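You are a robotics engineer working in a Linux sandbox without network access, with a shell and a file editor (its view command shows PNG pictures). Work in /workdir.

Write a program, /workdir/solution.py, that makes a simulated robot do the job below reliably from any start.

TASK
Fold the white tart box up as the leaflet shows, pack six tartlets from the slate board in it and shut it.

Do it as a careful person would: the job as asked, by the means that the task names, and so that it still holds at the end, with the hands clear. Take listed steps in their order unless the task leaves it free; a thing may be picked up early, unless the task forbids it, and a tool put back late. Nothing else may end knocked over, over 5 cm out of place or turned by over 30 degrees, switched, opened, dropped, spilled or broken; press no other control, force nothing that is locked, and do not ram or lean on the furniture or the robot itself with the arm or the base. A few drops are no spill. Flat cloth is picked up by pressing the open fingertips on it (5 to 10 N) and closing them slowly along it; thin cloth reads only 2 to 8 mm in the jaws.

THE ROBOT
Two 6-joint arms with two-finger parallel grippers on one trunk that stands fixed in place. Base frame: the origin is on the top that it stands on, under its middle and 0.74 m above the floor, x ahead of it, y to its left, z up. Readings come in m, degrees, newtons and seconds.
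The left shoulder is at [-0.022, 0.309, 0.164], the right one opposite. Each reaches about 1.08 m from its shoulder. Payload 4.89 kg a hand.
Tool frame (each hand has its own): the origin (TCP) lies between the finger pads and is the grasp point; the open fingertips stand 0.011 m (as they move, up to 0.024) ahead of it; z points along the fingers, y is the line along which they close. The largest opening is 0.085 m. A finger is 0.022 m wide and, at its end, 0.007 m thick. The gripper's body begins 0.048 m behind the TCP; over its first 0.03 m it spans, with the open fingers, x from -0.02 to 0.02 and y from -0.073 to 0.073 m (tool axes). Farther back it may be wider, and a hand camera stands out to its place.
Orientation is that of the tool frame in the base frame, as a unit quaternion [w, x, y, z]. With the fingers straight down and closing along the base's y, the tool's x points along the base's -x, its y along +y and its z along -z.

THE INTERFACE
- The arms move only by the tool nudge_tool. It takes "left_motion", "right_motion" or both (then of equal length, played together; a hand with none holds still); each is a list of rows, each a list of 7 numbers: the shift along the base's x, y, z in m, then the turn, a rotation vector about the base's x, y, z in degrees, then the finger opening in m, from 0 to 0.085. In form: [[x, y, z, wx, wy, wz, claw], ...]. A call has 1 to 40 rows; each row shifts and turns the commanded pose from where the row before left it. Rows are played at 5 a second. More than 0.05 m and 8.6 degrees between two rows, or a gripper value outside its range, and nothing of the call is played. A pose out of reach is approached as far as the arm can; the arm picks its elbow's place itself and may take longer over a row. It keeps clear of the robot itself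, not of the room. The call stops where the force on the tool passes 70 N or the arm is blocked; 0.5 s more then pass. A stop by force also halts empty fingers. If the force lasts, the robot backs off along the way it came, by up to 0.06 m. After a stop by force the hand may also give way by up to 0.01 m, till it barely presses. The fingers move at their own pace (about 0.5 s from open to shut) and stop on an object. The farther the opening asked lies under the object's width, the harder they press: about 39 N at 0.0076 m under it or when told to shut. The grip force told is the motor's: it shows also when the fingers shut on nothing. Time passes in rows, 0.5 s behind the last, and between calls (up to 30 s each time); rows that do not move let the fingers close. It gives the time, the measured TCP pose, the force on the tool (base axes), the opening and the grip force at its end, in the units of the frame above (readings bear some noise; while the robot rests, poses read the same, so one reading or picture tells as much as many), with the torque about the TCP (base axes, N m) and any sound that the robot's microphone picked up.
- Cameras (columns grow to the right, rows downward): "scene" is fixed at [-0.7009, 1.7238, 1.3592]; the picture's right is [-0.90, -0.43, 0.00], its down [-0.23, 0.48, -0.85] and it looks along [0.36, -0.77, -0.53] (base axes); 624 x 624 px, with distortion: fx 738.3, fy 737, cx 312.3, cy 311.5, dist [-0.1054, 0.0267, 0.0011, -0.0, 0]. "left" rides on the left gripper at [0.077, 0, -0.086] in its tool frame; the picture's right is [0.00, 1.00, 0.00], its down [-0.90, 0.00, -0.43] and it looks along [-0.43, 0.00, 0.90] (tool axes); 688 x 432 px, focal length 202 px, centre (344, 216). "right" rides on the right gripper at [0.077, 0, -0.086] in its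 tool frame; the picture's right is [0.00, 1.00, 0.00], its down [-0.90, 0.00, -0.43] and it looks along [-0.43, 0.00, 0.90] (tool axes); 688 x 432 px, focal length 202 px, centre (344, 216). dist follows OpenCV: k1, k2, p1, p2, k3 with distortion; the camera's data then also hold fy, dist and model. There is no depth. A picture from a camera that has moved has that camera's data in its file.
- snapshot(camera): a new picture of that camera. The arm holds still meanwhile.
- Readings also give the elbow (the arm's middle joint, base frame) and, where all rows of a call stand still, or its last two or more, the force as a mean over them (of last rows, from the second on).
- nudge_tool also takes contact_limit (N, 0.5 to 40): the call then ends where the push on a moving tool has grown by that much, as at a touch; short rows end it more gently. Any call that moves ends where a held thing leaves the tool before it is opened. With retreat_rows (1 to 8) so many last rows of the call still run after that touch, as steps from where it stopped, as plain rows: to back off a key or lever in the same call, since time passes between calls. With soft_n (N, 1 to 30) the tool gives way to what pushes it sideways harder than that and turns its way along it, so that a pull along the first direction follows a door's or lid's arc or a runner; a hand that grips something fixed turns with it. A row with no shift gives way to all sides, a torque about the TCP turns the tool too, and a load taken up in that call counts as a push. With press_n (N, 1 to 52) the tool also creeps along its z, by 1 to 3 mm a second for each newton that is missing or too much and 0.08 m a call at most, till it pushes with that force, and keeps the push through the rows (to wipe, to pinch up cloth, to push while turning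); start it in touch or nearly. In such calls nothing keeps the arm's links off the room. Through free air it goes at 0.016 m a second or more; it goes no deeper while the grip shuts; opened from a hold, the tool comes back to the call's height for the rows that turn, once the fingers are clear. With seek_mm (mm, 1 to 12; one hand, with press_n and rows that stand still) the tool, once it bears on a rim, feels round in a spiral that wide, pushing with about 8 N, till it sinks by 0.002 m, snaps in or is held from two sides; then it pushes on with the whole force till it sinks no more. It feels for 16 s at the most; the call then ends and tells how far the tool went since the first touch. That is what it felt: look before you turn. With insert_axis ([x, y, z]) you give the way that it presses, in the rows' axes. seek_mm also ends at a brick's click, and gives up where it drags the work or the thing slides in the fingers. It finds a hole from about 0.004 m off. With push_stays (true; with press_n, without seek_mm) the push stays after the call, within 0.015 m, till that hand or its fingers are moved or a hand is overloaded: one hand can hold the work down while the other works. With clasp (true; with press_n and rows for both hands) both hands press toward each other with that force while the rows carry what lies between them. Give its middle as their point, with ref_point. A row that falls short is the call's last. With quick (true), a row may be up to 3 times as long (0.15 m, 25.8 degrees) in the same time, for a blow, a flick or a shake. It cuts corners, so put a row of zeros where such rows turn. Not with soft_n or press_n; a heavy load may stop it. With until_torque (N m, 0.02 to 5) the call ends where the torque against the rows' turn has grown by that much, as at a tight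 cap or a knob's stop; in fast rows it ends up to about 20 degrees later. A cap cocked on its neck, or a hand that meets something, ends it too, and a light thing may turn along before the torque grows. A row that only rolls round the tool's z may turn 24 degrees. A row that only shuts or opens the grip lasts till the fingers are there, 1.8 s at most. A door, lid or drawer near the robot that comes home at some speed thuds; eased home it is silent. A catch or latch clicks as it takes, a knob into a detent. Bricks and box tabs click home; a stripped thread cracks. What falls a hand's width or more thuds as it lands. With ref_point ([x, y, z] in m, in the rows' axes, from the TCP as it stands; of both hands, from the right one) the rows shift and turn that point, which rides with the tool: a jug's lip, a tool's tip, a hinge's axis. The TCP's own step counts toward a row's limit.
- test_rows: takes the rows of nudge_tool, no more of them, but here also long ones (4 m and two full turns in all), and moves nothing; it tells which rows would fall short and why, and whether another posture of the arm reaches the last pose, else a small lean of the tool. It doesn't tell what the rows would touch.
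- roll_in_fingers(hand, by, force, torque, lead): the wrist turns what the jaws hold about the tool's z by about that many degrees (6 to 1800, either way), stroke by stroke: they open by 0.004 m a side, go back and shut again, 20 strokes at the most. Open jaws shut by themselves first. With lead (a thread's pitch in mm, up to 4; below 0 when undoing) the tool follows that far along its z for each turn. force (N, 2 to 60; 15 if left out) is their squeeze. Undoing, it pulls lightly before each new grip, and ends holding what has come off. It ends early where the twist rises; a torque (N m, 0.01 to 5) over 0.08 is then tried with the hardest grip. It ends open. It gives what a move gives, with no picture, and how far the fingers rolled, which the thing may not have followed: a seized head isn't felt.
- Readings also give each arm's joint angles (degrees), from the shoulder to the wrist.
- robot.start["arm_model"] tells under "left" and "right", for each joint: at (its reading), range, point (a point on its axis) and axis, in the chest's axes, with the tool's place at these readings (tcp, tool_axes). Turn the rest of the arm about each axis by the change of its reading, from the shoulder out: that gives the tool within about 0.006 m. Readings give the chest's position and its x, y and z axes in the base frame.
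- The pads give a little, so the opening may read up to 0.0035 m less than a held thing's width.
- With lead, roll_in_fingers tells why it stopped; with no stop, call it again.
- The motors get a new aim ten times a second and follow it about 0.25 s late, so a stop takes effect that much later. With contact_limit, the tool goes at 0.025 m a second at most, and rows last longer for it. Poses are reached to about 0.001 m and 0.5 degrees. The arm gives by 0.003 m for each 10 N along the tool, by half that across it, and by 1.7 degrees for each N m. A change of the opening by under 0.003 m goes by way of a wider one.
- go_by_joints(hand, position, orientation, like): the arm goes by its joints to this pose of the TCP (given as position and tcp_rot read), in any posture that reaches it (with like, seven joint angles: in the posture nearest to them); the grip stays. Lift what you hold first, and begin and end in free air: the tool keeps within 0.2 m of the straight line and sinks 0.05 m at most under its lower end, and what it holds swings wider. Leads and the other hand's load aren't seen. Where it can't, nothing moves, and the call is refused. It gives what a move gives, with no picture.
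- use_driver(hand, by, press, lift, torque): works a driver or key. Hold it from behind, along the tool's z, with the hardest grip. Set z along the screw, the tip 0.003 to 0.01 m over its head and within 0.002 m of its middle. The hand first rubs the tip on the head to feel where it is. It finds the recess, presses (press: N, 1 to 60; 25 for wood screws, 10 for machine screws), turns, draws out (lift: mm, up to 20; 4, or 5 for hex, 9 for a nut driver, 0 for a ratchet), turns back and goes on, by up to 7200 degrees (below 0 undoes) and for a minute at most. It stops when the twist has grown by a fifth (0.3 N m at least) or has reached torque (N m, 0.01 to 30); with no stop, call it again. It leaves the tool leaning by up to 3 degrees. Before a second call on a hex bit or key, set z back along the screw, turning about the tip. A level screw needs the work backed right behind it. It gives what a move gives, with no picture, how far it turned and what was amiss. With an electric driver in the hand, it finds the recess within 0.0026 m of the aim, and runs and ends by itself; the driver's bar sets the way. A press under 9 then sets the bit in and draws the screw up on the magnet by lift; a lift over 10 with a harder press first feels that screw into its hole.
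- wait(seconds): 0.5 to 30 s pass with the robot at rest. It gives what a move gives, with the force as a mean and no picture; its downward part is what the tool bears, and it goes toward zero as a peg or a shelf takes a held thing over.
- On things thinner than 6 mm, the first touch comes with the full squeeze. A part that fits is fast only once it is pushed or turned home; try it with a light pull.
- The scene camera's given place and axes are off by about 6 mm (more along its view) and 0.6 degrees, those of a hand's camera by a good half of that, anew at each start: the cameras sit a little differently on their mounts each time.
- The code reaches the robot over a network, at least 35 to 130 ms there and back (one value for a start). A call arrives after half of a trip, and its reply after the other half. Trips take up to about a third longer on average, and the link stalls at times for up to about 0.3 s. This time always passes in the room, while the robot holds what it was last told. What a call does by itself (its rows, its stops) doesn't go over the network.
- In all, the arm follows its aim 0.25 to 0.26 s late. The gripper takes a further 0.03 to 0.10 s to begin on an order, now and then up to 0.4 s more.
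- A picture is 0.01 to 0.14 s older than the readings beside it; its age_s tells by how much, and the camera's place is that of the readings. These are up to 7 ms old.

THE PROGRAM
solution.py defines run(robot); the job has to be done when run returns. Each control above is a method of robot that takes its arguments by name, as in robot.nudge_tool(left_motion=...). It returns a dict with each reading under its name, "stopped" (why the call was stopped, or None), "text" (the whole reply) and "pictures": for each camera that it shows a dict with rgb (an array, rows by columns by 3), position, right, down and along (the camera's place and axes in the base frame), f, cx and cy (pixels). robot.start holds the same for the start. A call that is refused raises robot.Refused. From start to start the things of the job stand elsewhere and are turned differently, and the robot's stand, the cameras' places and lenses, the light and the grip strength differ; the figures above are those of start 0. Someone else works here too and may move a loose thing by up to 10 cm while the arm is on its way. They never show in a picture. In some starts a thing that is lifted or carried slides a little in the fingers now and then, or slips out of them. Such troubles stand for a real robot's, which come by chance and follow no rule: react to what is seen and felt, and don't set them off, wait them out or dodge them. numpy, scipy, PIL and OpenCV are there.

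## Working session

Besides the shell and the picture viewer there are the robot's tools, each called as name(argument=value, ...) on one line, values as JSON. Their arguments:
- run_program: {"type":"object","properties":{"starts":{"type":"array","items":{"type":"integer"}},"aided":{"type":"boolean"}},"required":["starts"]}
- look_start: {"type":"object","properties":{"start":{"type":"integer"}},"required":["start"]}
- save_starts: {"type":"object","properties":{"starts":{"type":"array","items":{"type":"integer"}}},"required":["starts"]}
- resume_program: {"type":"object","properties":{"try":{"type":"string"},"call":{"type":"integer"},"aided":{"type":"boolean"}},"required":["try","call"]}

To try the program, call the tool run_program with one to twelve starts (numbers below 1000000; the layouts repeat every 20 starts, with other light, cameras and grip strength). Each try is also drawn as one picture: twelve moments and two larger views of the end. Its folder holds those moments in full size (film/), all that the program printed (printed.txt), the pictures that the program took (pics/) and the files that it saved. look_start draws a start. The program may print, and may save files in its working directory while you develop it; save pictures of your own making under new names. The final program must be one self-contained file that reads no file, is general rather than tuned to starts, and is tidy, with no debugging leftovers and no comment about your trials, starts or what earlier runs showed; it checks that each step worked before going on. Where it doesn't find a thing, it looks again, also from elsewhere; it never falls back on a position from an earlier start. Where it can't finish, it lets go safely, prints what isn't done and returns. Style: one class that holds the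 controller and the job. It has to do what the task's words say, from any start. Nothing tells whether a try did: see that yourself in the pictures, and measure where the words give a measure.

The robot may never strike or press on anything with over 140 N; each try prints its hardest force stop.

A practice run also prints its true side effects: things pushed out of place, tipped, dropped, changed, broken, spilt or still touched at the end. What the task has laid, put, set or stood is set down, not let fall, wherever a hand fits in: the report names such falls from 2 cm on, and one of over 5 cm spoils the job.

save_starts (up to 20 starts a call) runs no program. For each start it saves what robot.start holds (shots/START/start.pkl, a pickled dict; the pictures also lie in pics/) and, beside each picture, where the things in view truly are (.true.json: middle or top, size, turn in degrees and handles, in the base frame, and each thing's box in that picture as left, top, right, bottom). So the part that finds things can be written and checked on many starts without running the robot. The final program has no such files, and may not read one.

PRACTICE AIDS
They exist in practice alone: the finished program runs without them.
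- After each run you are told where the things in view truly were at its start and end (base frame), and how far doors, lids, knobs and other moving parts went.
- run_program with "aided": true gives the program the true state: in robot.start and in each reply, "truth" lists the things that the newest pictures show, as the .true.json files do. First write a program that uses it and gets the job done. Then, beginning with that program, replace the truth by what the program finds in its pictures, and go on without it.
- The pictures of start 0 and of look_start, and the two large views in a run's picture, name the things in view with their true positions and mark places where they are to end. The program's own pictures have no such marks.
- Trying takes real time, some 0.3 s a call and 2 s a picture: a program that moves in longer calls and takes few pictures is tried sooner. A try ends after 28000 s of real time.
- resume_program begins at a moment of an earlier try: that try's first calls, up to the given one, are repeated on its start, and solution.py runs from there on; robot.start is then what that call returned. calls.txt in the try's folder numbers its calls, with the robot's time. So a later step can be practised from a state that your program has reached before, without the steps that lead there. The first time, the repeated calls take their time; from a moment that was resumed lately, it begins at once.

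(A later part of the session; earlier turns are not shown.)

```bash
cd /workdir; ls; ls dev src; wc -l src/*.py; cat src/0_head.py
```

```text
dev
pics
runs
shots
solution.py
src
start0
dev:
__pycache__
an.py
build.py
card.py
core.py
dry.py
dry2.py
dv.py
ed.py
exp.py
front.py
geo.py
harness.py
last.sh
lg.sh
lib.py
model.py
ops.py
space.py
survey053.py
vd.py
vt.py
vt2.py
vt3.py
vt4.py
vt5.py
vt6.py
vt7.py
vt8.py
vt9.py

src:
0_head.py
1_arms.py
2_eyes.py
3_walls.py
4_lid.py
5_job.py
  219 src/0_head.py
  136 src/1_arms.py
  197 src/2_eyes.py
  274 src/3_walls.py
  289 src/4_lid.py
   44 src/5_job.py
 1159 total
"""Folds the white tart box as the leaflet shows, packs six tartlets into it and shuts it.

Lengths are in mm, angles in degrees. The work frame is the base frame, mirrored if need be so that the
blank lies at positive y; the near hand is the one on that side. The box frame has u to the box's right
and v toward its lid. A hand pose is [x, y, z, lean toward x, lean toward y, roll, opening].
"""
import re

import cv2
import numpy as np
from scipy.spatial.transform import Rotation

NEAR, FAR = "near", "far"
HANDS = (NEAR, FAR)
UP = np.array([0.0, 0.0, 1.0])
DOWNWARD = np.diag([-1.0, 1.0, -1.0])
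NEAR_FOOT, FAR_FOOT = np.array([60.0, 420.0]), np.array([60.0, -420.0])
NEAR_PARK = np.array([320.0, 300, 330, 0, 0, -90, 0])
ELBOW_ROOM = 272
HALF_CARD = 1.5
SLATE_TOP = 12.0


def band(half_width, start, end):
    return [(-half_width, start), (half_width, start), (half_width, end), (-half_width, end)]


def blank_panels():
    """Each panel's parent, a point of its hinge, its direction from the hinge and its outline, lying flat."""
    panels = {
        "base": (None, (0, -83), (0, 1), band(106.5, -81.5, 81.5)),
        "front": ("base", (0, -81.5), (0, -1), band(107, -126.7, -81.5)),
        "top": ("front", (0, -126.7), (0, -1), band(103, -133.4, -126.7)),
        "inner": ("top", (0, -133.4), (0, -1), band(102.6, -176.8, -133.4)),
        "back": ("base", (0, 81.5), (0, 1), band(107, 81.5, 126.7)),
        "lid": ("back", (0, 126.7), (0, 1), band(103, 126.7, 280)),
        "flap": ("lid", (0, 280), (0, 1), [(-97, 280), (97, 280), (87, 316), (-87, 316)]),
    }
    for side, name in ((1, "right"), (-1, "left")):
        for part, parent, hinge, out, outline in (
                ("side", "base", (106.5, 0), (1, 0), [(106.5, -78.2), (151.7, -78.2), (151.7, 78.2), (106.5, 78.2)]),
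                ("front ear", name + " side", (0, -78.2), (0, -1),
                 [(109.6, -78.2), (109.6, -137.2), (138.5, -137.2), (149.7, -119.4), (149.7, -78.2)]),
                ("back ear", name + " side", (0, 78.2), (0, 1),
                 [(109.6, 78.2), (149.7, 78.2), (149.7, 112.6), (138.5, 130.4), (109.6, 130.4)]),
                ("wing", "lid", (103, 0), (1, 0),
                 [(103, 132.7), (118.5, 139.8), (131, 156.3), (139, 178), (139, 259), (103, 272.3)])):
            flip = np.array([side, 1])
            panels[f"{name} {part}"] = (parent, hinge * flip, out * flip, (outline * flip)[::side])
    return panels


def panel_edges(panels):
    """For each panel: its edges' starts, ends and outward normals, and which of them are cut rather than creased."""
    outlines = [np.float32(outline) for *_, outline in panels.values()]
    edges = {}
    for name, starts in zip(panels, outlines):
        ends = np.roll(starts, -1, axis=0)
        normals = (ends - starts)[:, ::-1] * [1, -1] / np.linalg.norm(ends - starts, axis=1)[:, None]
        normals *= np.sign(((starts - starts.mean(0)) * normals).sum(1))[:, None]
        cut = [all(cv2.pointPolygonTest(other, tuple(beside), False) < 0 for other in outlines)
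               for beside in (starts + ends) / 2 + normals]
        edges[name] = starts, ends, normals, np.array(cut)
    return edges


def edge_samples(edges):
    """Points along all edges and round the slots: each one's panel, place on the flat blank and direction."""
    lines = [(name, start, end) for name, (starts, ends, *_) in edges.items() for start, end in zip(starts, ends)]
    for side in (1, -1):
        middle = SLOT_MIDDLE * [side, 1]
        lines += [("base", middle - [SLOT_HALF[0], 0], middle + [SLOT_HALF[0], 0])]
        lines += [("base", middle + [end, -2], middle + [end, 2]) for end in (-SLOT_HALF[0], SLOT_HALF[0])]
    samples = []
    for name, start, end in lines:
        length = np.linalg.norm(end - start)
        for share in np.linspace(0, 1, max(int(length / 6), 1) + 2)[1:-1]:
            u, v = start + share * (end - start)
            on_tab = v < -170 and abs(abs(u) - SLOT_MIDDLE[0]) < SLOT_HALF[0] + 2
            if not on_tab:
                samples.append((list(edges).index(name), [u, v, HALF_CARD], [*(end - start) / length, 0]))
    return [np.array(column) for column in zip(*samples)]


PANELS = blank_panels()
EDGES = panel_edges(PANELS)
SLOT_MIDDLE, SLOT_HALF = np.array([59.0, -75.3]), np.array([18.0, 2.0])
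SAMPLE_PANELS, SAMPLE_PLACES, SAMPLE_WAYS = edge_samples(EDGES)
TABLE, CUT, FACE = range(3)
# Lean of the hand along an ear's swing, by side and end of the box.
EAR_LEANS = {
    (-1, 1): ((-12, -22), (-20, -14), (-24, -4), (-22, -5), (-12, -15)),
    (1, 1): ((6, -20), (14, -10), (14, -2), (10, -8), (8, -12)),
    (-1, -1): ((-6, 0), (-8, -2), (-6, -4), (-6, -4), (-6, -2)),
    (1, -1): ((10, -12), (10, -12), (8, -12), (5, -12), (5, -12)),
}
# Where each hand takes the front wall, with its lean and roll.
WALL_GRIP = {FAR: (45, (10, 0), 180), NEAR: (-58, (-6, 0), -180)}
# Where the box stands as the lid begins to rise and as it is up, in the plain and in the mirrored work frame.
LID_START = {False: (157, 28, 0), True: (221, 61, -21)}
LID_STATION = {False: (160, 46, 0), True: (167, 42, -2)}
# Each tartlet's place in the box, with the roll and the tilt of the hand that sets it there.
PLACES = (((-60, 30), 150, -8), ((-60, -26), 45, 4), ((0, 30), 45, 0),
          ((60, 30), 30, -8), ((0, -26), 45, 0), ((60, -26), 45, 0))


def turn(axis, degrees):
    return cv2.Rodrigues(np.asarray(axis, float) * np.radians(degrees))[0]


def cs(degrees):
    return np.cos(np.radians(degrees)), np.sin(np.radians(degrees))


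def spin(xy, degrees):
    c, s = cs(degrees)
    return np.array([c * xy[0] - s * xy[1], s * xy[0] + c * xy[1]])


def apart(a, b):
    """Distance between two places, seen from above."""
    return np.hypot(a[0] - b[0], a[1] - b[1])


def named(side, part):
    return ("right " if side > 0 else "left ") + part


def panel_frames(folds):
    """Rotation and shift that take each panel from the flat blank to its place in the box frame."""
    frames = {}
    for name, (parent, hinge, out, _) in PANELS.items():
        axes = turn((out[1], -out[0], 0), folds.get(name, 0))
        pivot = np.array([*hinge, HALF_CARD if parent else 0])
        above, shift = frames[parent] if parent else (np.eye(3), 0)
        frames[name] = above @ axes, above @ (pivot - axes @ pivot) + shift
    return frames


def attitude(pose):
    """Tool axes of a hand pose."""
    return turn((-pose[4], pose[3], 0), 1) @ turn(UP, pose[5]) @ DOWNWARD


def lean_and_roll(axes, about):
    """Lean and roll of tool axes; of the rolls that fit, the one nearest to about."""
    tilt = np.degrees(np.arccos(np.clip(-axes[2, 2], -1, 1)))
    lean = -axes[:2, 2] * tilt / max(np.hypot(*axes[:2, 2]), 1e-9)
    across = attitude([0, 0, 0, *lean, 0]).T @ axes[:, 1]
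    return lean, about + (np.degrees(np.arctan2(across[0], across[1])) - about + 180) % 360 - 180


def tip_offset(opening, finger):
    """Tool-frame place of one fingertip (finger 1 or -1), or of the middle between the two (finger 0)."""
    depth = np.interp(opening, [0, 20, 40, 60, 85], [24, 24.2, 22.5, 19, 11])
    return np.array([0.0, finger * opening / 2, depth])


def hand_pose(tip, lean=(0, 0), roll=0, opening=0, finger=0):
    pose = np.array([0, 0, 0, lean[0], lean[1], roll, opening], float)
    pose[:3] = np.asarray(tip, float) - attitude(pose) @ tip_offset(opening, finger)
    return pose


def raised(pose, height):
    return pose + np.array([0, 0, height, 0, 0, 0, 0])


def placed_frames(box, folds):
    """Rotations and shifts that take the panels from the flat blank to the work frame."""
    axes, shifts = (np.array(column) for column in zip(*panel_frames(folds).values()))
    yaw = turn(UP, box[2])
    return yaw @ axes, shifts @ yaw.T + [box[0], box[1], 0]


def placed_samples(box, folds, chosen, ahead=0):
    axes, shifts = placed_frames(box, folds)
    panels = SAMPLE_PANELS[chosen]
    return np.einsum("nij,nj->ni", axes[panels], SAMPLE_PLACES[chosen] + ahead * SAMPLE_WAYS[chosen]) + shifts[panels]


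def cast(box, folds, origin, rays):
    """What each ray meets first (the table, a cut edge of the card or its face), and after how many of its lengths."""
    reach = origin[2] / np.maximum(-rays[:, 2], 1e-3)
    kind = np.full(len(rays), TABLE)
    for (name, (starts, _, normals, cut)), axes, shift in zip(EDGES.items(), *placed_frames(box, folds)):
        planes = np.vstack([np.pad(normals, ((0, 0), (0, 1))), UP, -UP])
        start = (origin - shift) @ axes
        speeds = planes @ axes.T @ rays.T + 1e-12
        crossings = (np.append((normals * starts).sum(1), [2 * HALF_CARD, 0]) - planes @ start)[:, None] / speeds
        entries = np.where(speeds < 0, crossings, 0)
        entry = entries.max(0)
        met = np.flatnonzero((entry > 0) & (entry < np.minimum(np.where(speeds > 0, crossings, np.inf).min(0), reach)))
        dark = np.append(cut, [False, False])[entries[:, met].argmax(0)]
        if name == "base":
            u, v, _ = (start + entry[met, None] * rays[met] @ axes).T
            dark |= (abs(abs(u) - SLOT_MIDDLE[0]) < SLOT_HALF[0]) & (abs(v - SLOT_MIDDLE[1]) < SLOT_HALF[1])
        reach[met], kind[met] = entry[met], np.where(dark, CUT, FACE)
    return kind, reach


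def look_up(image, pixels):
    """Image values between pixels; 0 outside the picture."""
    flat = np.float32(pixels).reshape(-1, pixels.shape[-2], 2)
    return cv2.remap(image, flat, None, cv2.INTER_LINEAR).reshape(pixels.shape[:-1])


class TartBoxJob:
    def __init__(self, robot):
        self.robot = robot
        self.reply = robot.start
        self.heard = ""
        self.box = np.zeros(3)
        self.folds = dict.fromkeys(PANELS, 0.0)
        self.mounts = {"left": np.zeros(6), "right": np.zeros(6)}
        self.tints = {}
        self.spare = None
        self.face(False)
```

```bash
cd /workdir; cat src/1_arms.py; cat src/5_job.py; cat dev/harness.py; cat dev/build.py
```

```text
    # ----- The arms -----

    def face(self, mirrored):
        """Sets up the work frame."""
        self.mirrored = mirrored
        self.mirror = np.array([1.0, -1.0 if mirrored else 1.0, 1.0])
        self.arm = {NEAR: "right", FAR: "left"} if mirrored else {NEAR: "left", FAR: "right"}
        self.aim = {hand: self.measured(hand) for hand in HANDS}

    def reading(self, hand, name):
        return self.reply[self.arm[hand] + "_" + name]

    def opening(self, hand):
        return float(np.clip(1000 * self.reading(hand, "grip_width"), 0, 85))

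    def measured(self, hand):
        w, x, y, z = self.reading(hand, "tcp_rot")
        axes = Rotation.from_quat([x, y, z, w]).as_matrix() * np.outer(self.mirror, self.mirror)
        joints = self.reading(hand, "joint angles")
        lean, roll = lean_and_roll(axes, (joints[6] - joints[0]) * (1 if hand == NEAR else -1))
        return np.array([*(1000 * self.mirror * self.reading(hand, "position")), *lean, roll, self.opening(hand)])

    def force(self, hand):
        """Force on a hand in the box's axes."""
        force = self.mirror * self.reply.get(self.arm[hand] + "_mean force", self.reading(hand, "ft_force"))
        return np.array([*spin(force, -self.box[2]), force[2]])

    def at(self, tip, lean=(0, 0), roll=0, opening=0, finger=0):
        """Hand pose for a fingertip place, lean and roll that are given in the box frame."""
        yaw = self.box[2]
        return hand_pose([*(self.box[:2] + spin(tip, yaw)), tip[2]], spin(lean, yaw), roll + yaw, opening, finger)

    def rows(self, poses):
        rows = []
        for a, b in zip(poses, poses[1:]):
            twist = Rotation.from_matrix(attitude(b) @ attitude(a).T).as_rotvec(degrees=True)
            row = [*((b - a)[:3] * self.mirror / 1000), *(twist * self.mirror * self.mirror[1]), np.clip(b[6], 0, 85) / 1000]
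            rows.append([float(value) for value in row])
        return rows

    def send(self, poses, options):
        motions = {self.arm[hand] + "_motion": self.rows(part) for hand, part in poses.items()}
        self.note(self.robot.nudge_tool(**motions, **options))

    def note(self, reply):
        self.reply = reply
        self.heard += " ".join(re.findall(r"heard: (.*)", reply["text"])) + " "

    def play(self, paths, step=40, turn_step=8, rest=0, carrying=False, **options):
        """Moves one hand or both through their poses. Tells whether no touch or lost load ended it early."""
        poses = {hand: [self.aim[hand]] for hand in paths}
        for goals in zip(*paths.values()):
            changes = [goal - poses[hand][-1] for hand, goal in zip(paths, goals)]
            count = max(max(np.linalg.norm(c[:3]) / step, (np.hypot(*c[3:5]) + abs(c[5])) / turn_step) for c in changes)
            for hand, goal in zip(paths, goals):
                poses[hand] += list(np.linspace(poses[hand][-1], goal, int(np.ceil(max(count, 1))) + 1)[1:])
        poses = {hand: part + part[-1:] * rest for hand, part in poses.items()}
        length = len(poses[next(iter(poses))])
        for start in range(0, length - 1, 40):
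            self.send({hand: part[start:start + 41] for hand, part in poses.items()}, options)
            stop = self.reply["stopped"]
            for hand, part in poses.items():
                self.aim[hand] = part[:start + 41][-1].copy()
                if stop or "press_n" in options:
                    self.aim[hand][:6] = self.measured(hand)[:6]
            if not stop:
                continue
            if "left the tool" in stop and not carrying:
                done = min(start + int(re.search(r"row (\d+)", stop).group(1)) + 1, length - 1)
                return self.play({hand: part[done:] for hand, part in poses.items()}, step * 1.5, min(turn_step * 1.5, 8), **options)
            if "left the tool" in stop or "contact_limit" in options:
                return False
            raise RuntimeError("an arm was stopped on its way")
        return True

    def move(self, hand, *path, **options):
        return self.play({hand: path}, **options)

    def shifted(self, hand, dx=0, dy=0, dz=0):
        return self.aim[hand] + [dx, dy, dz, 0, 0, 0, 0]

    def grip(self, hand, opening, rest=2):
        self.move(hand, np.append(self.aim[hand][:6], opening), rest=rest)

    def miss(self, hand):
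        return np.linalg.norm((self.measured(hand) - self.aim[hand])[:3])

    def settle(self, hand):
        """Brings a hand that is in free air exactly to its aim."""
        goal = self.aim[hand]
        x, y, z, w = Rotation.from_matrix(attitude(goal) * np.outer(self.mirror, self.mirror)).as_quat().tolist()
        try:
            self.note(self.robot.go_by_joints(hand=self.arm[hand], position=(goal[:3] * self.mirror / 1000).tolist(),
                                              orientation=[w, x, y, z], like=self.reading(hand, "joint angles")))
        except self.robot.Refused:
            if self.miss(hand) > 2.5:
                self.aim[hand] = np.append(self.measured(hand)[:6], goal[6])
                self.move(hand, goal, step=10, rest=1)
        self.check(self.miss(hand) < 4, "a hand does not reach its place")

    def lift(self, hand, height=60):
        self.move(hand, self.shifted(hand, dz=height), step=15)
        self.settle(hand)

    @staticmethod
    def way_round(start, goal):
        """Poses that keep the near hand at a distance from its own shoulder."""
        ends = [pose[:2] - NEAR_FOOT for pose in (start, goal)]
        bearings = [np.arctan2(x, -y) for x, y in ends]
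        radii = [max(np.linalg.norm(end), ELBOW_ROOM) for end in ends]
        count = int(abs(bearings[1] - bearings[0]) / 0.2)
        poses = []
        for share in np.linspace(0, 1, count + 2)[1:-1] if count > 1 else []:
            pose = start + share * (goal - start)
            bearing, radius = np.interp(share, [0, 1], bearings), np.interp(share, [0, 1], radii)
            pose[:2] = NEAR_FOOT + radius * np.array([np.sin(bearing), -np.cos(bearing)])
            pose[3:5] = start[3:5] * max(0, 1 - 3 * share) + goal[3:5] * max(0, 3 * share - 2)
            poses.append(pose)
        return poses

    def travel(self, hand, goal, height=150):
        """Up, across and down to a pose in free air."""
        start, over = self.aim[hand].copy(), goal.copy()
        start[2], over[2] = max(start[2], height), max(over[2], height)
        self.move(hand, start, *(self.way_round(start, over) if hand == NEAR else []), over, rest=1)
        if over[2] > goal[2]:
            if self.miss(hand) > 4:
                self.settle(hand)
            self.move(hand, goal, step=25)
        self.settle(hand)

    @staticmethod
    def check(holds, complaint):
        if not holds:
            raise RuntimeError(complaint)

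    # ----- The job -----

    def survey(self):
        """Finds the blank from above, if need be from more than one place."""
        for x, y in ((290, 190), (230, 150), (360, 230)):
            self.play({hand: [np.array([*self.aim[hand][:2], 370, 0, 0, 0, 0])] for hand in HANDS})
            self.play({NEAR: [np.array([x, y, 360, 0, 0, -90, 0.0])], FAR: [np.array([x, -y, 360, 0, 0, 90, 0.0])]}, rest=1)
            if self.find_blank(self.look()):
                break
        else:
            raise RuntimeError("the blank is not to be seen")
        self.play({NEAR: [NEAR_PARK], FAR: [np.array([170, 130, 250, 0, 0, 90, 0.0])]}, rest=1)
        self.locate(reach=25)

    def learn_cameras(self):
        """Looks at the flat blank from three sides with each hand, to learn how the cameras sit."""
        views = []
        for hand, places in ((FAR, ((150, 120, 190, 90), (150, 140, 220, 0), (110, 130, 220, 180))),
                             (NEAR, ((200, 150, 200, -90), (110, 140, 220, -180), (150, 150, 220, 0)))):
            if hand == NEAR:
                self.travel(FAR, np.array([200, -120, 220, 0, 0, 90, 0.0]))
            for x, y, z, roll in places:
                self.move(hand, np.array([x, y, z, 0, 0, roll, 0.0]), rest=2)
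                views.append(self.view(hand))
        self.box, _, support = self.fit(views, self.box, self.folds, (10, 7, 5, 3, 2, 2), mounts_free=True)
        self.check(support > 500, "the pictures of the blank do not agree")
        self.travel(NEAR, np.array([240, 190, 200, 0, 0, 0, 0.0]))

    def steps(self):
        return [
            ("finding the blank", self.survey),
            ("placing the blank", lambda: self.drag_blank(8)),
            ("measuring the blank", self.learn_cameras),
            ("folding up the first side", lambda: self.fold_side(1)),
            ("folding up the second side", lambda: self.fold_side(-1)),
            ("folding in the ears", self.fold_ears),
            ("rolling the front wall", self.fold_front),
            ("raising the back wall and lid", self.raise_lid),
            ("folding in the wings", self.fold_wings),
            ("folding in the flap", self.fold_flap),
            ("packing the tartlets", self.pack),
            ("shutting the box", self.shut),
        ]

import sys; sys.path.insert(0,'/workdir/dev')
import build,pickle,inspect,traceback,time,numpy as np
from lib import SHORT
job=build.load(); NEAR,FAR=job.NEAR,job.FAR; spin=job.spin
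SH={'FW':'front','WT':'top','IW':'inner','BW':'back','LID':'lid','FL':'flap','RS':'right side','LS':'left side','RF':'right front ear','LF':'left front ear','RB':'right back ear','LB':'left back ear','RW':'right wing','LW':'left wing'}
PIV={'RS':(106.5,0),'LS':(-106.5,0),'FW':(0,-81.5),'BW':(0,81.5)}
def r1(x): return np.round(x,1).tolist()
class Logged(job.TartBoxJob):
    """Logs every call against the truth."""
    def __init__(s,robot):
        super().__init__(robot); s.n=0; s.out=open('calls.log','w',buffering=1); s.truth=robot.start.get('truth',[]); s.shots=[]; s.last={}; s.tbox=None; s.marks={}
    def say(s,*a): print(*a,file=s.out)
    def parts(s):
        o={}
        for t in s.truth:
            if 'now' in t:
                k=SHORT.get(t['name'][15:],t['name'])
                if s.mirrored and k in('RS','LS','RF','LF','RB','LB','LW','RW'): k={'R':'L','L':'R'}[k[0]]+k[1]
                o[k]=t
        return o
    def truebox(s):
        b=[t for t in s.truth if t['name']=='white tart box']
        if not b: return None
        b=b[0]; c=np.array(b['centre'][:2])*1000*s.mirror[:2]; yaw=(360-b['yaw'])%360-180 if s.mirrored else b['yaw']
        P=s.parts(); A=[(0,0)];Bq=[c]
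        for k,v in PIV.items():
            if k in P: A.append(v);Bq.append(np.array(P[k]['pivot'][:2])*1000*s.mirror[:2])
        A=np.array([spin(a,yaw) for a in A]);Bq=np.array(Bq); a=A-A.mean(0);q=Bq-Bq.mean(0)
        d=np.degrees((a[:,0]*q[:,1]-a[:,1]*q[:,0]).sum()/((a*a).sum()+50**2)); s.tilt=b['tilt']
        return np.array([*(Bq.mean(0)-spin(A.mean(0),d)),yaw+d])
    def changes(s):
        out=[]
        for k,t in s.parts().items():
            if abs(t['now']-s.last.get(k,0))>=1.5: out.append(f"{k}={t['now']:.0f}"); s.last[k]=t['now']
        b=s.truebox()
        if b is not None and (s.tbox is None or np.abs(b-s.tbox).max()>0.9): out.append(f'box{r1(b)}'+(f't{s.tilt}' if s.tilt else '')); s.tbox=b
        return ' '.join(out)
    def where(s):
        fr=[f for f in inspect.stack(0) if f.filename=='job.py' and f.function not in('look','locate','confirm','find_tartlets','move','play','<lambda>','send','<listcomp>','run','work')]
        return '<'.join(f.function for f in fr[:2])+(f':{fr[0].lineno}' if fr else '')
    def send(s,poses,options):
        h0=len(s.heard); super().send(poses,options); s.n+=1; s.truth=s.reply.get('truth',[]); txt=''
        for h,part in poses.items():
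            p=s.measured(h); tip=p[:3]+job.attitude(p)@job.tip_offset(p[6],0); miss=np.linalg.norm(p[:3]-part[-1][:3])
            txt+=f" {h[0]}{np.round([*spin(tip[:2]-s.box[:2],-s.box[2]),tip[2]]).astype(int).tolist()} F{np.round(s.force(h)).astype(int).tolist()} w{p[6]:.1f}"+(f' miss{miss:.0f}' if miss>4 else '')
        st=s.reply['stopped']; ex=[l[:150] for l in s.reply['text'].split('\n') if l and not l.startswith(('left','right','time_s','chest','head pan','stopped in','stops so'))]
        s.say(s.n,s.where(),txt.replace(', ',','),s.changes(),('!! '+st[17:90]) if st else '',*ex)
    def settle(s,h):
        m=s.miss(h); t=s.reply['time_s']; n=s.n; super().settle(h); s.n+=1
        if s.n>n+1 or s.reply['time_s']==t or s.miss(h)>1 or s.reply['time_s']>t+2.5 or s.reply['stopped']: s.say(s.n,s.where(),f'SETTLE {m:.1f}->{s.miss(h):.1f} dt{s.reply["time_s"]-t:.1f}',s.reply['stopped'])
    def shot(s,hand,kind):
        r=s.robot.snapshot(camera=s.arm[hand]); s.n+=1; s.truth=r.get('truth',[]); pic=r['pictures'][s.arm[hand]]
        s.shots.append(dict(n=s.n,kind=kind,where=s.where(),hand=hand,arm=s.arm[hand],mirrored=s.mirrored,cam={k:v for k,v in pic.items() if k!='rgb'},box=s.box.copy(),folds=dict(s.folds),tbox=s.truebox(),tilt=getattr(s,'tilt',0),
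            tfolds={SH[k]:t['now'] for k,t in s.parts().items()},tarts=s.truetarts(),poses={h:s.measured(h) for h in(NEAR,FAR)},joints={h:s.reading(h,'joint angles') for h in(NEAR,FAR)}))
        return r
    def truetarts(s): return [np.array(t['centre'])*1000*s.mirror for t in s.truth if t['name']=='tartlet']
    def mark(s,name):
        pickle.dump({k:getattr(s,k) for k in s.KEEP if hasattr(s,k)},open(f'state_{s.n}.pkl','wb')); s.say(f'== {name} (from call {s.n}, {s.reply["time_s"]} s)')
    KEEP=('aim','box','folds','mounts','tints','mirrored','n','last','spare')
    def restore(s,path):
        d=pickle.load(open(path,'rb')); s.face(d['mirrored']); s.__dict__.update(d)
    def go(s,first=0,last=99):
        t0=time.time(); name=None
        try:
            for i,(name,step) in enumerate(s.steps()):
                if first<=i<=last: s.mark(f'{i} {name}'); step()
            print('done',end=' ')
        except Exception as e:
            s.say(traceback.format_exc()); print('FAILED',name,repr(e),'call',s.n,end=' ')
        pickle.dump(s.shots,open('shots.pkl','wb')); print(round(time.time()-t0),'s real')
class Seen(Logged):
    """Uses its own eyes; the truth is only logged."""
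    def view(s,hand):
        fr=[f.function for f in inspect.stack(0)[1:5]]
        kind='tartlets' if 'find_tartlets' in fr else 'calibrate' if 'learn_cameras' in fr[:1] else 'locate'
        return s.develop(s.arm[hand],s.shot(hand,kind)['pictures'][s.arm[hand]])
    def err(s,box):
        b=[x['tbox'] for x in s.shots[-2:] if x['tbox'] is not None]
        return r1(box-np.mean(b,0)) if b else None
    def spot(s,views,reach=10):
        r=super().spot(views,reach); s.say('   spot',r1(r[0]),'moved',r1(r[0]-s.box),'err',s.err(r[0]),'support',round(r[2])); return r
    def confirm(s,expected,leeway):
        try: super().confirm(expected,leeway)
        finally:
            tf={}
            for x in s.shots[-2:]: tf.update(x['tfolds'])
            s.say('   confirm',{k:(r1(s.folds[k]),tf.get(k)) for k in expected},s.err(s.box))
    def find_tartlets(s):
        F=super().find_tartlets(); T=np.array(s.truetarts())
        if len(T): s.say('   tartlets',len(T),[(np.round(f).astype(int).tolist(),round(np.linalg.norm(T[:,:2]-f[:2],axis=1).min())) for f in F])
        return F
import glob
def source(): return ''.join(open(f).read() for f in sorted(glob.glob('/workdir/src/[0-9]_*.py')))
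def load():
    import types,sys,linecache
    m=types.ModuleType('job'); src=source(); linecache.cache['job.py']=(len(src),None,src.splitlines(True),'job.py'); exec(compile(src,'job.py','exec'),m.__dict__); sys.modules['job']=m; return m
```

```bash
cd /workdir; cat src/2_eyes.py
```

```text
    # ----- The eyes -----

    def view(self, hand):
        return self.develop(self.arm[hand], self.robot.snapshot(camera=self.arm[hand])["pictures"][self.arm[hand]])

    def develop(self, arm, picture):
        """A picture with its camera, and maps of how warm its colours are and how much they look like white card."""
        red, _, blue = cv2.split(cv2.GaussianBlur(np.float32(picture["rgb"]), (0, 0), 0.6))
        warmth = np.log((red + 4) / (blue + 4))
        if arm not in self.tints:
            self.tints[arm] = float(np.percentile(warmth[(red > 90) & (warmth > -0.1)], 20))
        warmth -= self.tints[arm]
        light = np.clip((red - 55) / 30, 0, 1)
        return {"arm": arm, "origin": 1000 * np.array(picture["position"]), "focal": picture["f"],
                "axes": np.column_stack([picture[axis] for axis in ("right", "down", "along")]),
                "centre": np.array([picture["cx"], picture["cy"]]) - 0.5, "red": red, "warmth": warmth,
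                "white": np.float32(blue * np.exp(self.tints[arm]) - 0.75 * red),
                "card": np.float32(light * np.clip((0.19 - warmth) / 0.08, -1, 1) * (warmth > -0.2))}

    def camera(self, view, mount=None):
        """Place and axes of a view's camera in the work frame, set right by what is known of its mount."""
        mount = self.mounts[view["arm"]] if mount is None else mount
        return self.mirror * (view["origin"] + view["axes"] @ mount[:3]), self.mirror[:, None] * view["axes"] @ turn(mount[3:], 1)

    def project(self, view, points, mount=None):
        """Pixels and depths of points."""
        origin, axes = self.camera(view, mount)
        local = (points - origin) @ axes
        depth = np.maximum(local[..., 2], 1)
        return view["centre"] + view["focal"] * local[..., :2] / depth[..., None], depth

    def rays(self, view, pixels):
        local = (pixels - view["centre"]) / view["focal"]
        return np.concatenate([local, np.ones_like(local[..., :1])], -1) @ self.camera(view)[1].T

    def cross_sections(self, view, box, folds, chosen, taps, border):
        """Across the card's edges as a view would show them: the samples, their pixels, a mm in pixels, what is met and where."""
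        pixels, depth = self.project(view, placed_samples(box, folds, chosen))
        across = (self.project(view, placed_samples(box, folds, chosen, 1))[0] - pixels)[:, ::-1] * [1, -1]
        strides = across * (np.maximum(view["focal"] / depth, 0.8) / np.maximum(np.linalg.norm(across, axis=1), 1e-6))[:, None]
        origin = self.camera(view)[0]
        shown = (abs(pixels - view["centre"]) < view["centre"] + border).all(1) & (depth > 30)
        shown[shown] = cast(box, folds, origin, self.rays(view, pixels[shown]))[1] > depth[shown] - 7
        rays = self.rays(view, pixels[shown, None] + strides[shown, None] * np.array(taps)[:, None])
        kind, reach = (part.reshape(rays.shape[:2]) for part in cast(box, folds, origin, rays.reshape(-1, 3)))
        return chosen[shown], pixels[shown], strides[shown], kind, origin + reach[..., None] * rays

    def search(self, views, box, reach, swing, step):
        """Tries places and turns round a box pose. Gives the one with the most outline between card and wood, and its score."""
        offsets = np.arange(-(reach // step), reach // step + 1) * step
        shifts = np.stack(np.meshgrid(offsets, offsets, 0), -1).reshape(-1, 3)
        twists = np.arange(-(3 * swing // step), 3 * swing // step + 1) * step / 3
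        scores = -np.hypot(np.linalg.norm(shifts, axis=1) / reach, twists[:, None] / swing)
        middle = np.array([box[0], box[1], 0])
        for view in views:
            *_, kind, points = self.cross_sections(view, box, self.folds, np.arange(0, len(SAMPLE_PANELS), 2), (-step, step), reach)
            pairs = np.concatenate([points[(kind == [FACE, TABLE]).all(1)], points[(kind == [TABLE, FACE]).all(1), ::-1]])
            for row, twist in zip(scores, twists if len(pairs) else []):
                pixels = self.project(view, ((pairs - middle) @ turn(UP, twist).T + middle).reshape(-1, 3) + shifts[:, None])[0]
                inside, outside = look_up(view["card"], pixels).reshape(len(shifts), -1, 2).transpose(2, 0, 1)
                row += (np.clip(np.minimum(inside, -outside), 0, 1) + 0.5 * np.minimum(inside, 0)).sum(1)
        twist, shift = np.unravel_index(scores.argmax(), scores.shape)
        return box + [*shifts[shift, :2], twists[twist]], scores.max()

    def match(self, view, box, folds, span, chosen=np.arange(len(SAMPLE_PANELS))):
        """Finds the expected edges in a view, up to span mm off: the samples, where they are, their normals and their merits."""
        chosen, pixels, strides, kind, _ = self.cross_sections(view, box, folds, chosen, np.arange(-13, 14) / 3, -8)
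        pattern = (kind == FACE).reshape(-1, 9, 3).mean(2)
        telling = (pattern.std(1) > 0.25) & (pattern[:, 3:6].std(1) + pattern[:, 2:7].std(1) > 0.3)
        chosen, pixels, strides, pattern = (part[telling] for part in (chosen, pixels, strides, pattern))
        if not len(chosen):
            return chosen, pixels, strides, np.zeros(0)
        line = pixels[:, None] + strides[:, None] * np.arange(-span - 5, span + 6)[:, None]
        white, red = (np.lib.stride_tricks.sliding_window_view(look_up(view[key], line), 9, 1) for key in ("white", "red"))
        shape = pattern - pattern.mean(1, keepdims=True)
        response = np.einsum("nsk,nk->ns", white, shape)
        rows, best = np.arange(len(chosen)), 1 + response[:, 1:-1].argmax(1)
        before, peak, after = (response[rows, best + offset] for offset in (-1, 0, 1))
        likeness = peak / (9 * shape.std(1) * white[rows, best].std(1) + 1e-6)
        brightness = (red[rows, best] * pattern).sum(1) / pattern.sum(1)
        contrast = peak / (shape ** 2).sum(1) / np.maximum(brightness, 70)
        merit = np.clip((likeness - 0.6) / 0.3, 0, 1) * np.clip((contrast - 0.07) / 0.1, 0, 1) * (peak > np.maximum(before, after))
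        offset = best - span - 1 + np.clip((after - before) / (4 * peak - 2 * before - 2 * after + 1e-6), -0.5, 0.5)
        return chosen, pixels + strides * offset[:, None], strides / (strides ** 2).sum(1)[:, None], merit * (brightness > 75)

    def fit(self, views, box, folds, spans=(5, 3, 2), mounts_free=False):
        """Sets the box's pose and its folds, and if asked the cameras' mounts, so that the edges fall where they are seen."""
        names = list(PANELS)[1:]
        first = np.concatenate([box, [folds[name] for name in names], self.mounts["left"], self.mounts["right"]])
        leeway = np.concatenate([[4, 4, 1.5], [4 if folds[name] else 0.7 for name in names],
                                 np.tile([3, 3, 3, 0.4, 0.4, 0.4], 2) * (1 if mounts_free else 0.02)])
        state, support = first, 0

        def split(values):
            return values[:3], dict(zip(names, values[3:-12])), {"left": values[-12:-6], "right": values[-6:]}

        def misses(values):
            pose, angles, mounts = split(values)
            points = placed_samples(pose, angles, slice(None))
            return np.concatenate([((self.project(view, points[chosen], mounts[view["arm"]])[0] - found) * normals).sum(1)
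                                   for view, (chosen, found, normals, _) in zip(views, matches)])

        for span in spans:
            matches = [self.match(view, *split(state)[:2], span) for view in views]
            merit, miss = np.concatenate([match[3] for match in matches]), misses(state)
            slopes = np.column_stack([(misses(state + 0.1 * nudge) - miss) / 0.1 for nudge in np.diag(leeway)])
            for tolerance in np.linspace(span, span / 3, 5):
                weight = merit / (1 + (miss / tolerance) ** 2) ** 2
                change = -np.linalg.solve(slopes.T @ (weight[:, None] * slopes) + 4 * np.eye(len(state)),
                                          slopes.T @ (weight * miss) + 4 * (state - first) / leeway)
                state, miss = state + change * leeway, miss + slopes @ change
            support = merit[abs(miss) < 1].sum()
            if mounts_free:
                self.mounts = split(state)[2]
        return *split(state)[:2], support

    def trace(self, views, box, reach=10):
        """The box's pose and folds as found near a guess, and how many points of its edges bear that out."""
        return self.fit(views, self.search(views, box, reach, reach / 3, max(reach / 6, 2.5))[0], self.folds)

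    def spot(self, views, reach=10):
        """Like trace, but takes a pose farther off if that fits far better."""
        near = self.trace(views, self.box, reach)
        guess = self.search(views, self.box, 112, 32, 8)[0]
        far = self.trace(views, guess, 14) if self.off_station(guess, reach + 4, 6) else near
        return far if far[2] > 1.5 * near[2] + 25 else near

    def look(self):
        return [self.view(hand) for hand in HANDS]

    def locate(self, reach=10, views=None):
        box, _, support = self.spot(views or self.look(), reach)
        self.check(support > 30, "the box is not to be seen")
        moved = self.off_station(box, reach + 15, reach / 3 + 8)
        self.box = box
        self.check(not moved, "the box has been moved")

    def gauge(self, views, name):
        """The angle of a fold that fits the views best; the angle that it is taken to have is given some credit."""
        moving = [name]
        for other, (parent, *_) in PANELS.items():
            moving += [other] * (parent in moving)
        chosen = np.flatnonzero(np.isin(SAMPLE_PANELS, [list(PANELS).index(part) for part in moving]))

        def merit(angle):
            seen = sum(self.match(view, self.box, {**self.folds, name: angle}, 2, chosen)[3].sum() for view in views)
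            return 1.3 * seen + 8 if abs(angle - self.folds[name]) < 5 else seen

        return max(np.arange(self.folds[name] % 4 - 8, 116, 4), key=merit)

    def confirm(self, expected, leeway):
        """Measures folds by sight and checks that they stand at about the expected angles."""
        self.folds.update(expected)
        views = self.look()
        self.locate(views=views)
        for name in expected:
            self.folds[name] = self.gauge(views, name)
        self.box, folds, _ = self.fit(views, self.box, self.folds)
        self.folds.update({name: folds[name] for name in expected})
        for name, angle in expected.items():
            self.check(abs(folds[name] - angle) < leeway, f"the {name} stands at {folds[name]:.0f} degrees")

    def find_blank(self, views):
        """Finds the flat blank on either side of the mast and sets up the work frame. Tells whether it did."""
        found = []
        for mirrored in (False, True):
            self.face(mirrored)
            box, _, support = self.trace(views, self.search(views, np.array([130.0, 180, 0]), 120, 48, 8)[0], 16)
            found.append((support, mirrored, box))
        support, mirrored, self.box = max(found, key=lambda candidate: candidate[0])
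        self.face(mirrored)
        return support > 90

    def find_tartlets(self):
        """The tartlets that the far hand sees: the place of each, and the height of what it stands on."""
        view = self.view(FAR)
        plane = np.stack(np.meshgrid(np.arange(-120.0, 440), np.arange(-480.0, 240), SLATE_TOP + 12), -1)[:, :, 0]
        pixels = self.project(view, plane)[0]
        warmth, red = look_up(view["warmth"], pixels), look_up(view["red"], pixels)
        pastry = np.float32(np.clip((cv2.blur(warmth, (3, 3)) - 0.42) / 0.2, 0, 1) * (red > 30))
        radius = np.hypot(*np.mgrid[-33:34, -33:34])
        disc, ring = (part / part.sum() for part in (radius < 24, (radius > 25) & (radius < 33)))
        score = cv2.filter2D(pastry, -1, disc - ring) * (cv2.blur(warmth, (25, 25)) > 0.62)
        dark_round = cv2.filter2D(np.float32((warmth < 0.15) & (red < 0.6 * np.percentile(view["red"], 80))), -1, ring)
        origin, found = self.camera(view)[0], []
        while score.max() > 0.45:
            row, column = np.unravel_index(score.argmax(), score.shape)
            around = np.linalg.norm(plane - plane[row, column], axis=2) < 36
            middle = np.average(plane[around], axis=0, weights=np.maximum(score[around] - 0.85 * score.max(), 0))
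            score[around] = 0
            floor = 2 * HALF_CARD if self.in_box(middle) else SLATE_TOP * (dark_round[row, column] > 0.4)
            found.append(origin + (middle - origin) * (origin[2] - floor - 12) / (origin[2] - middle[2]) - 12 * UP)
        return found

    def in_box(self, place):
        return (abs(spin(place[:2] - self.box[:2], -self.box[2])) < (105, 80)).all()
```

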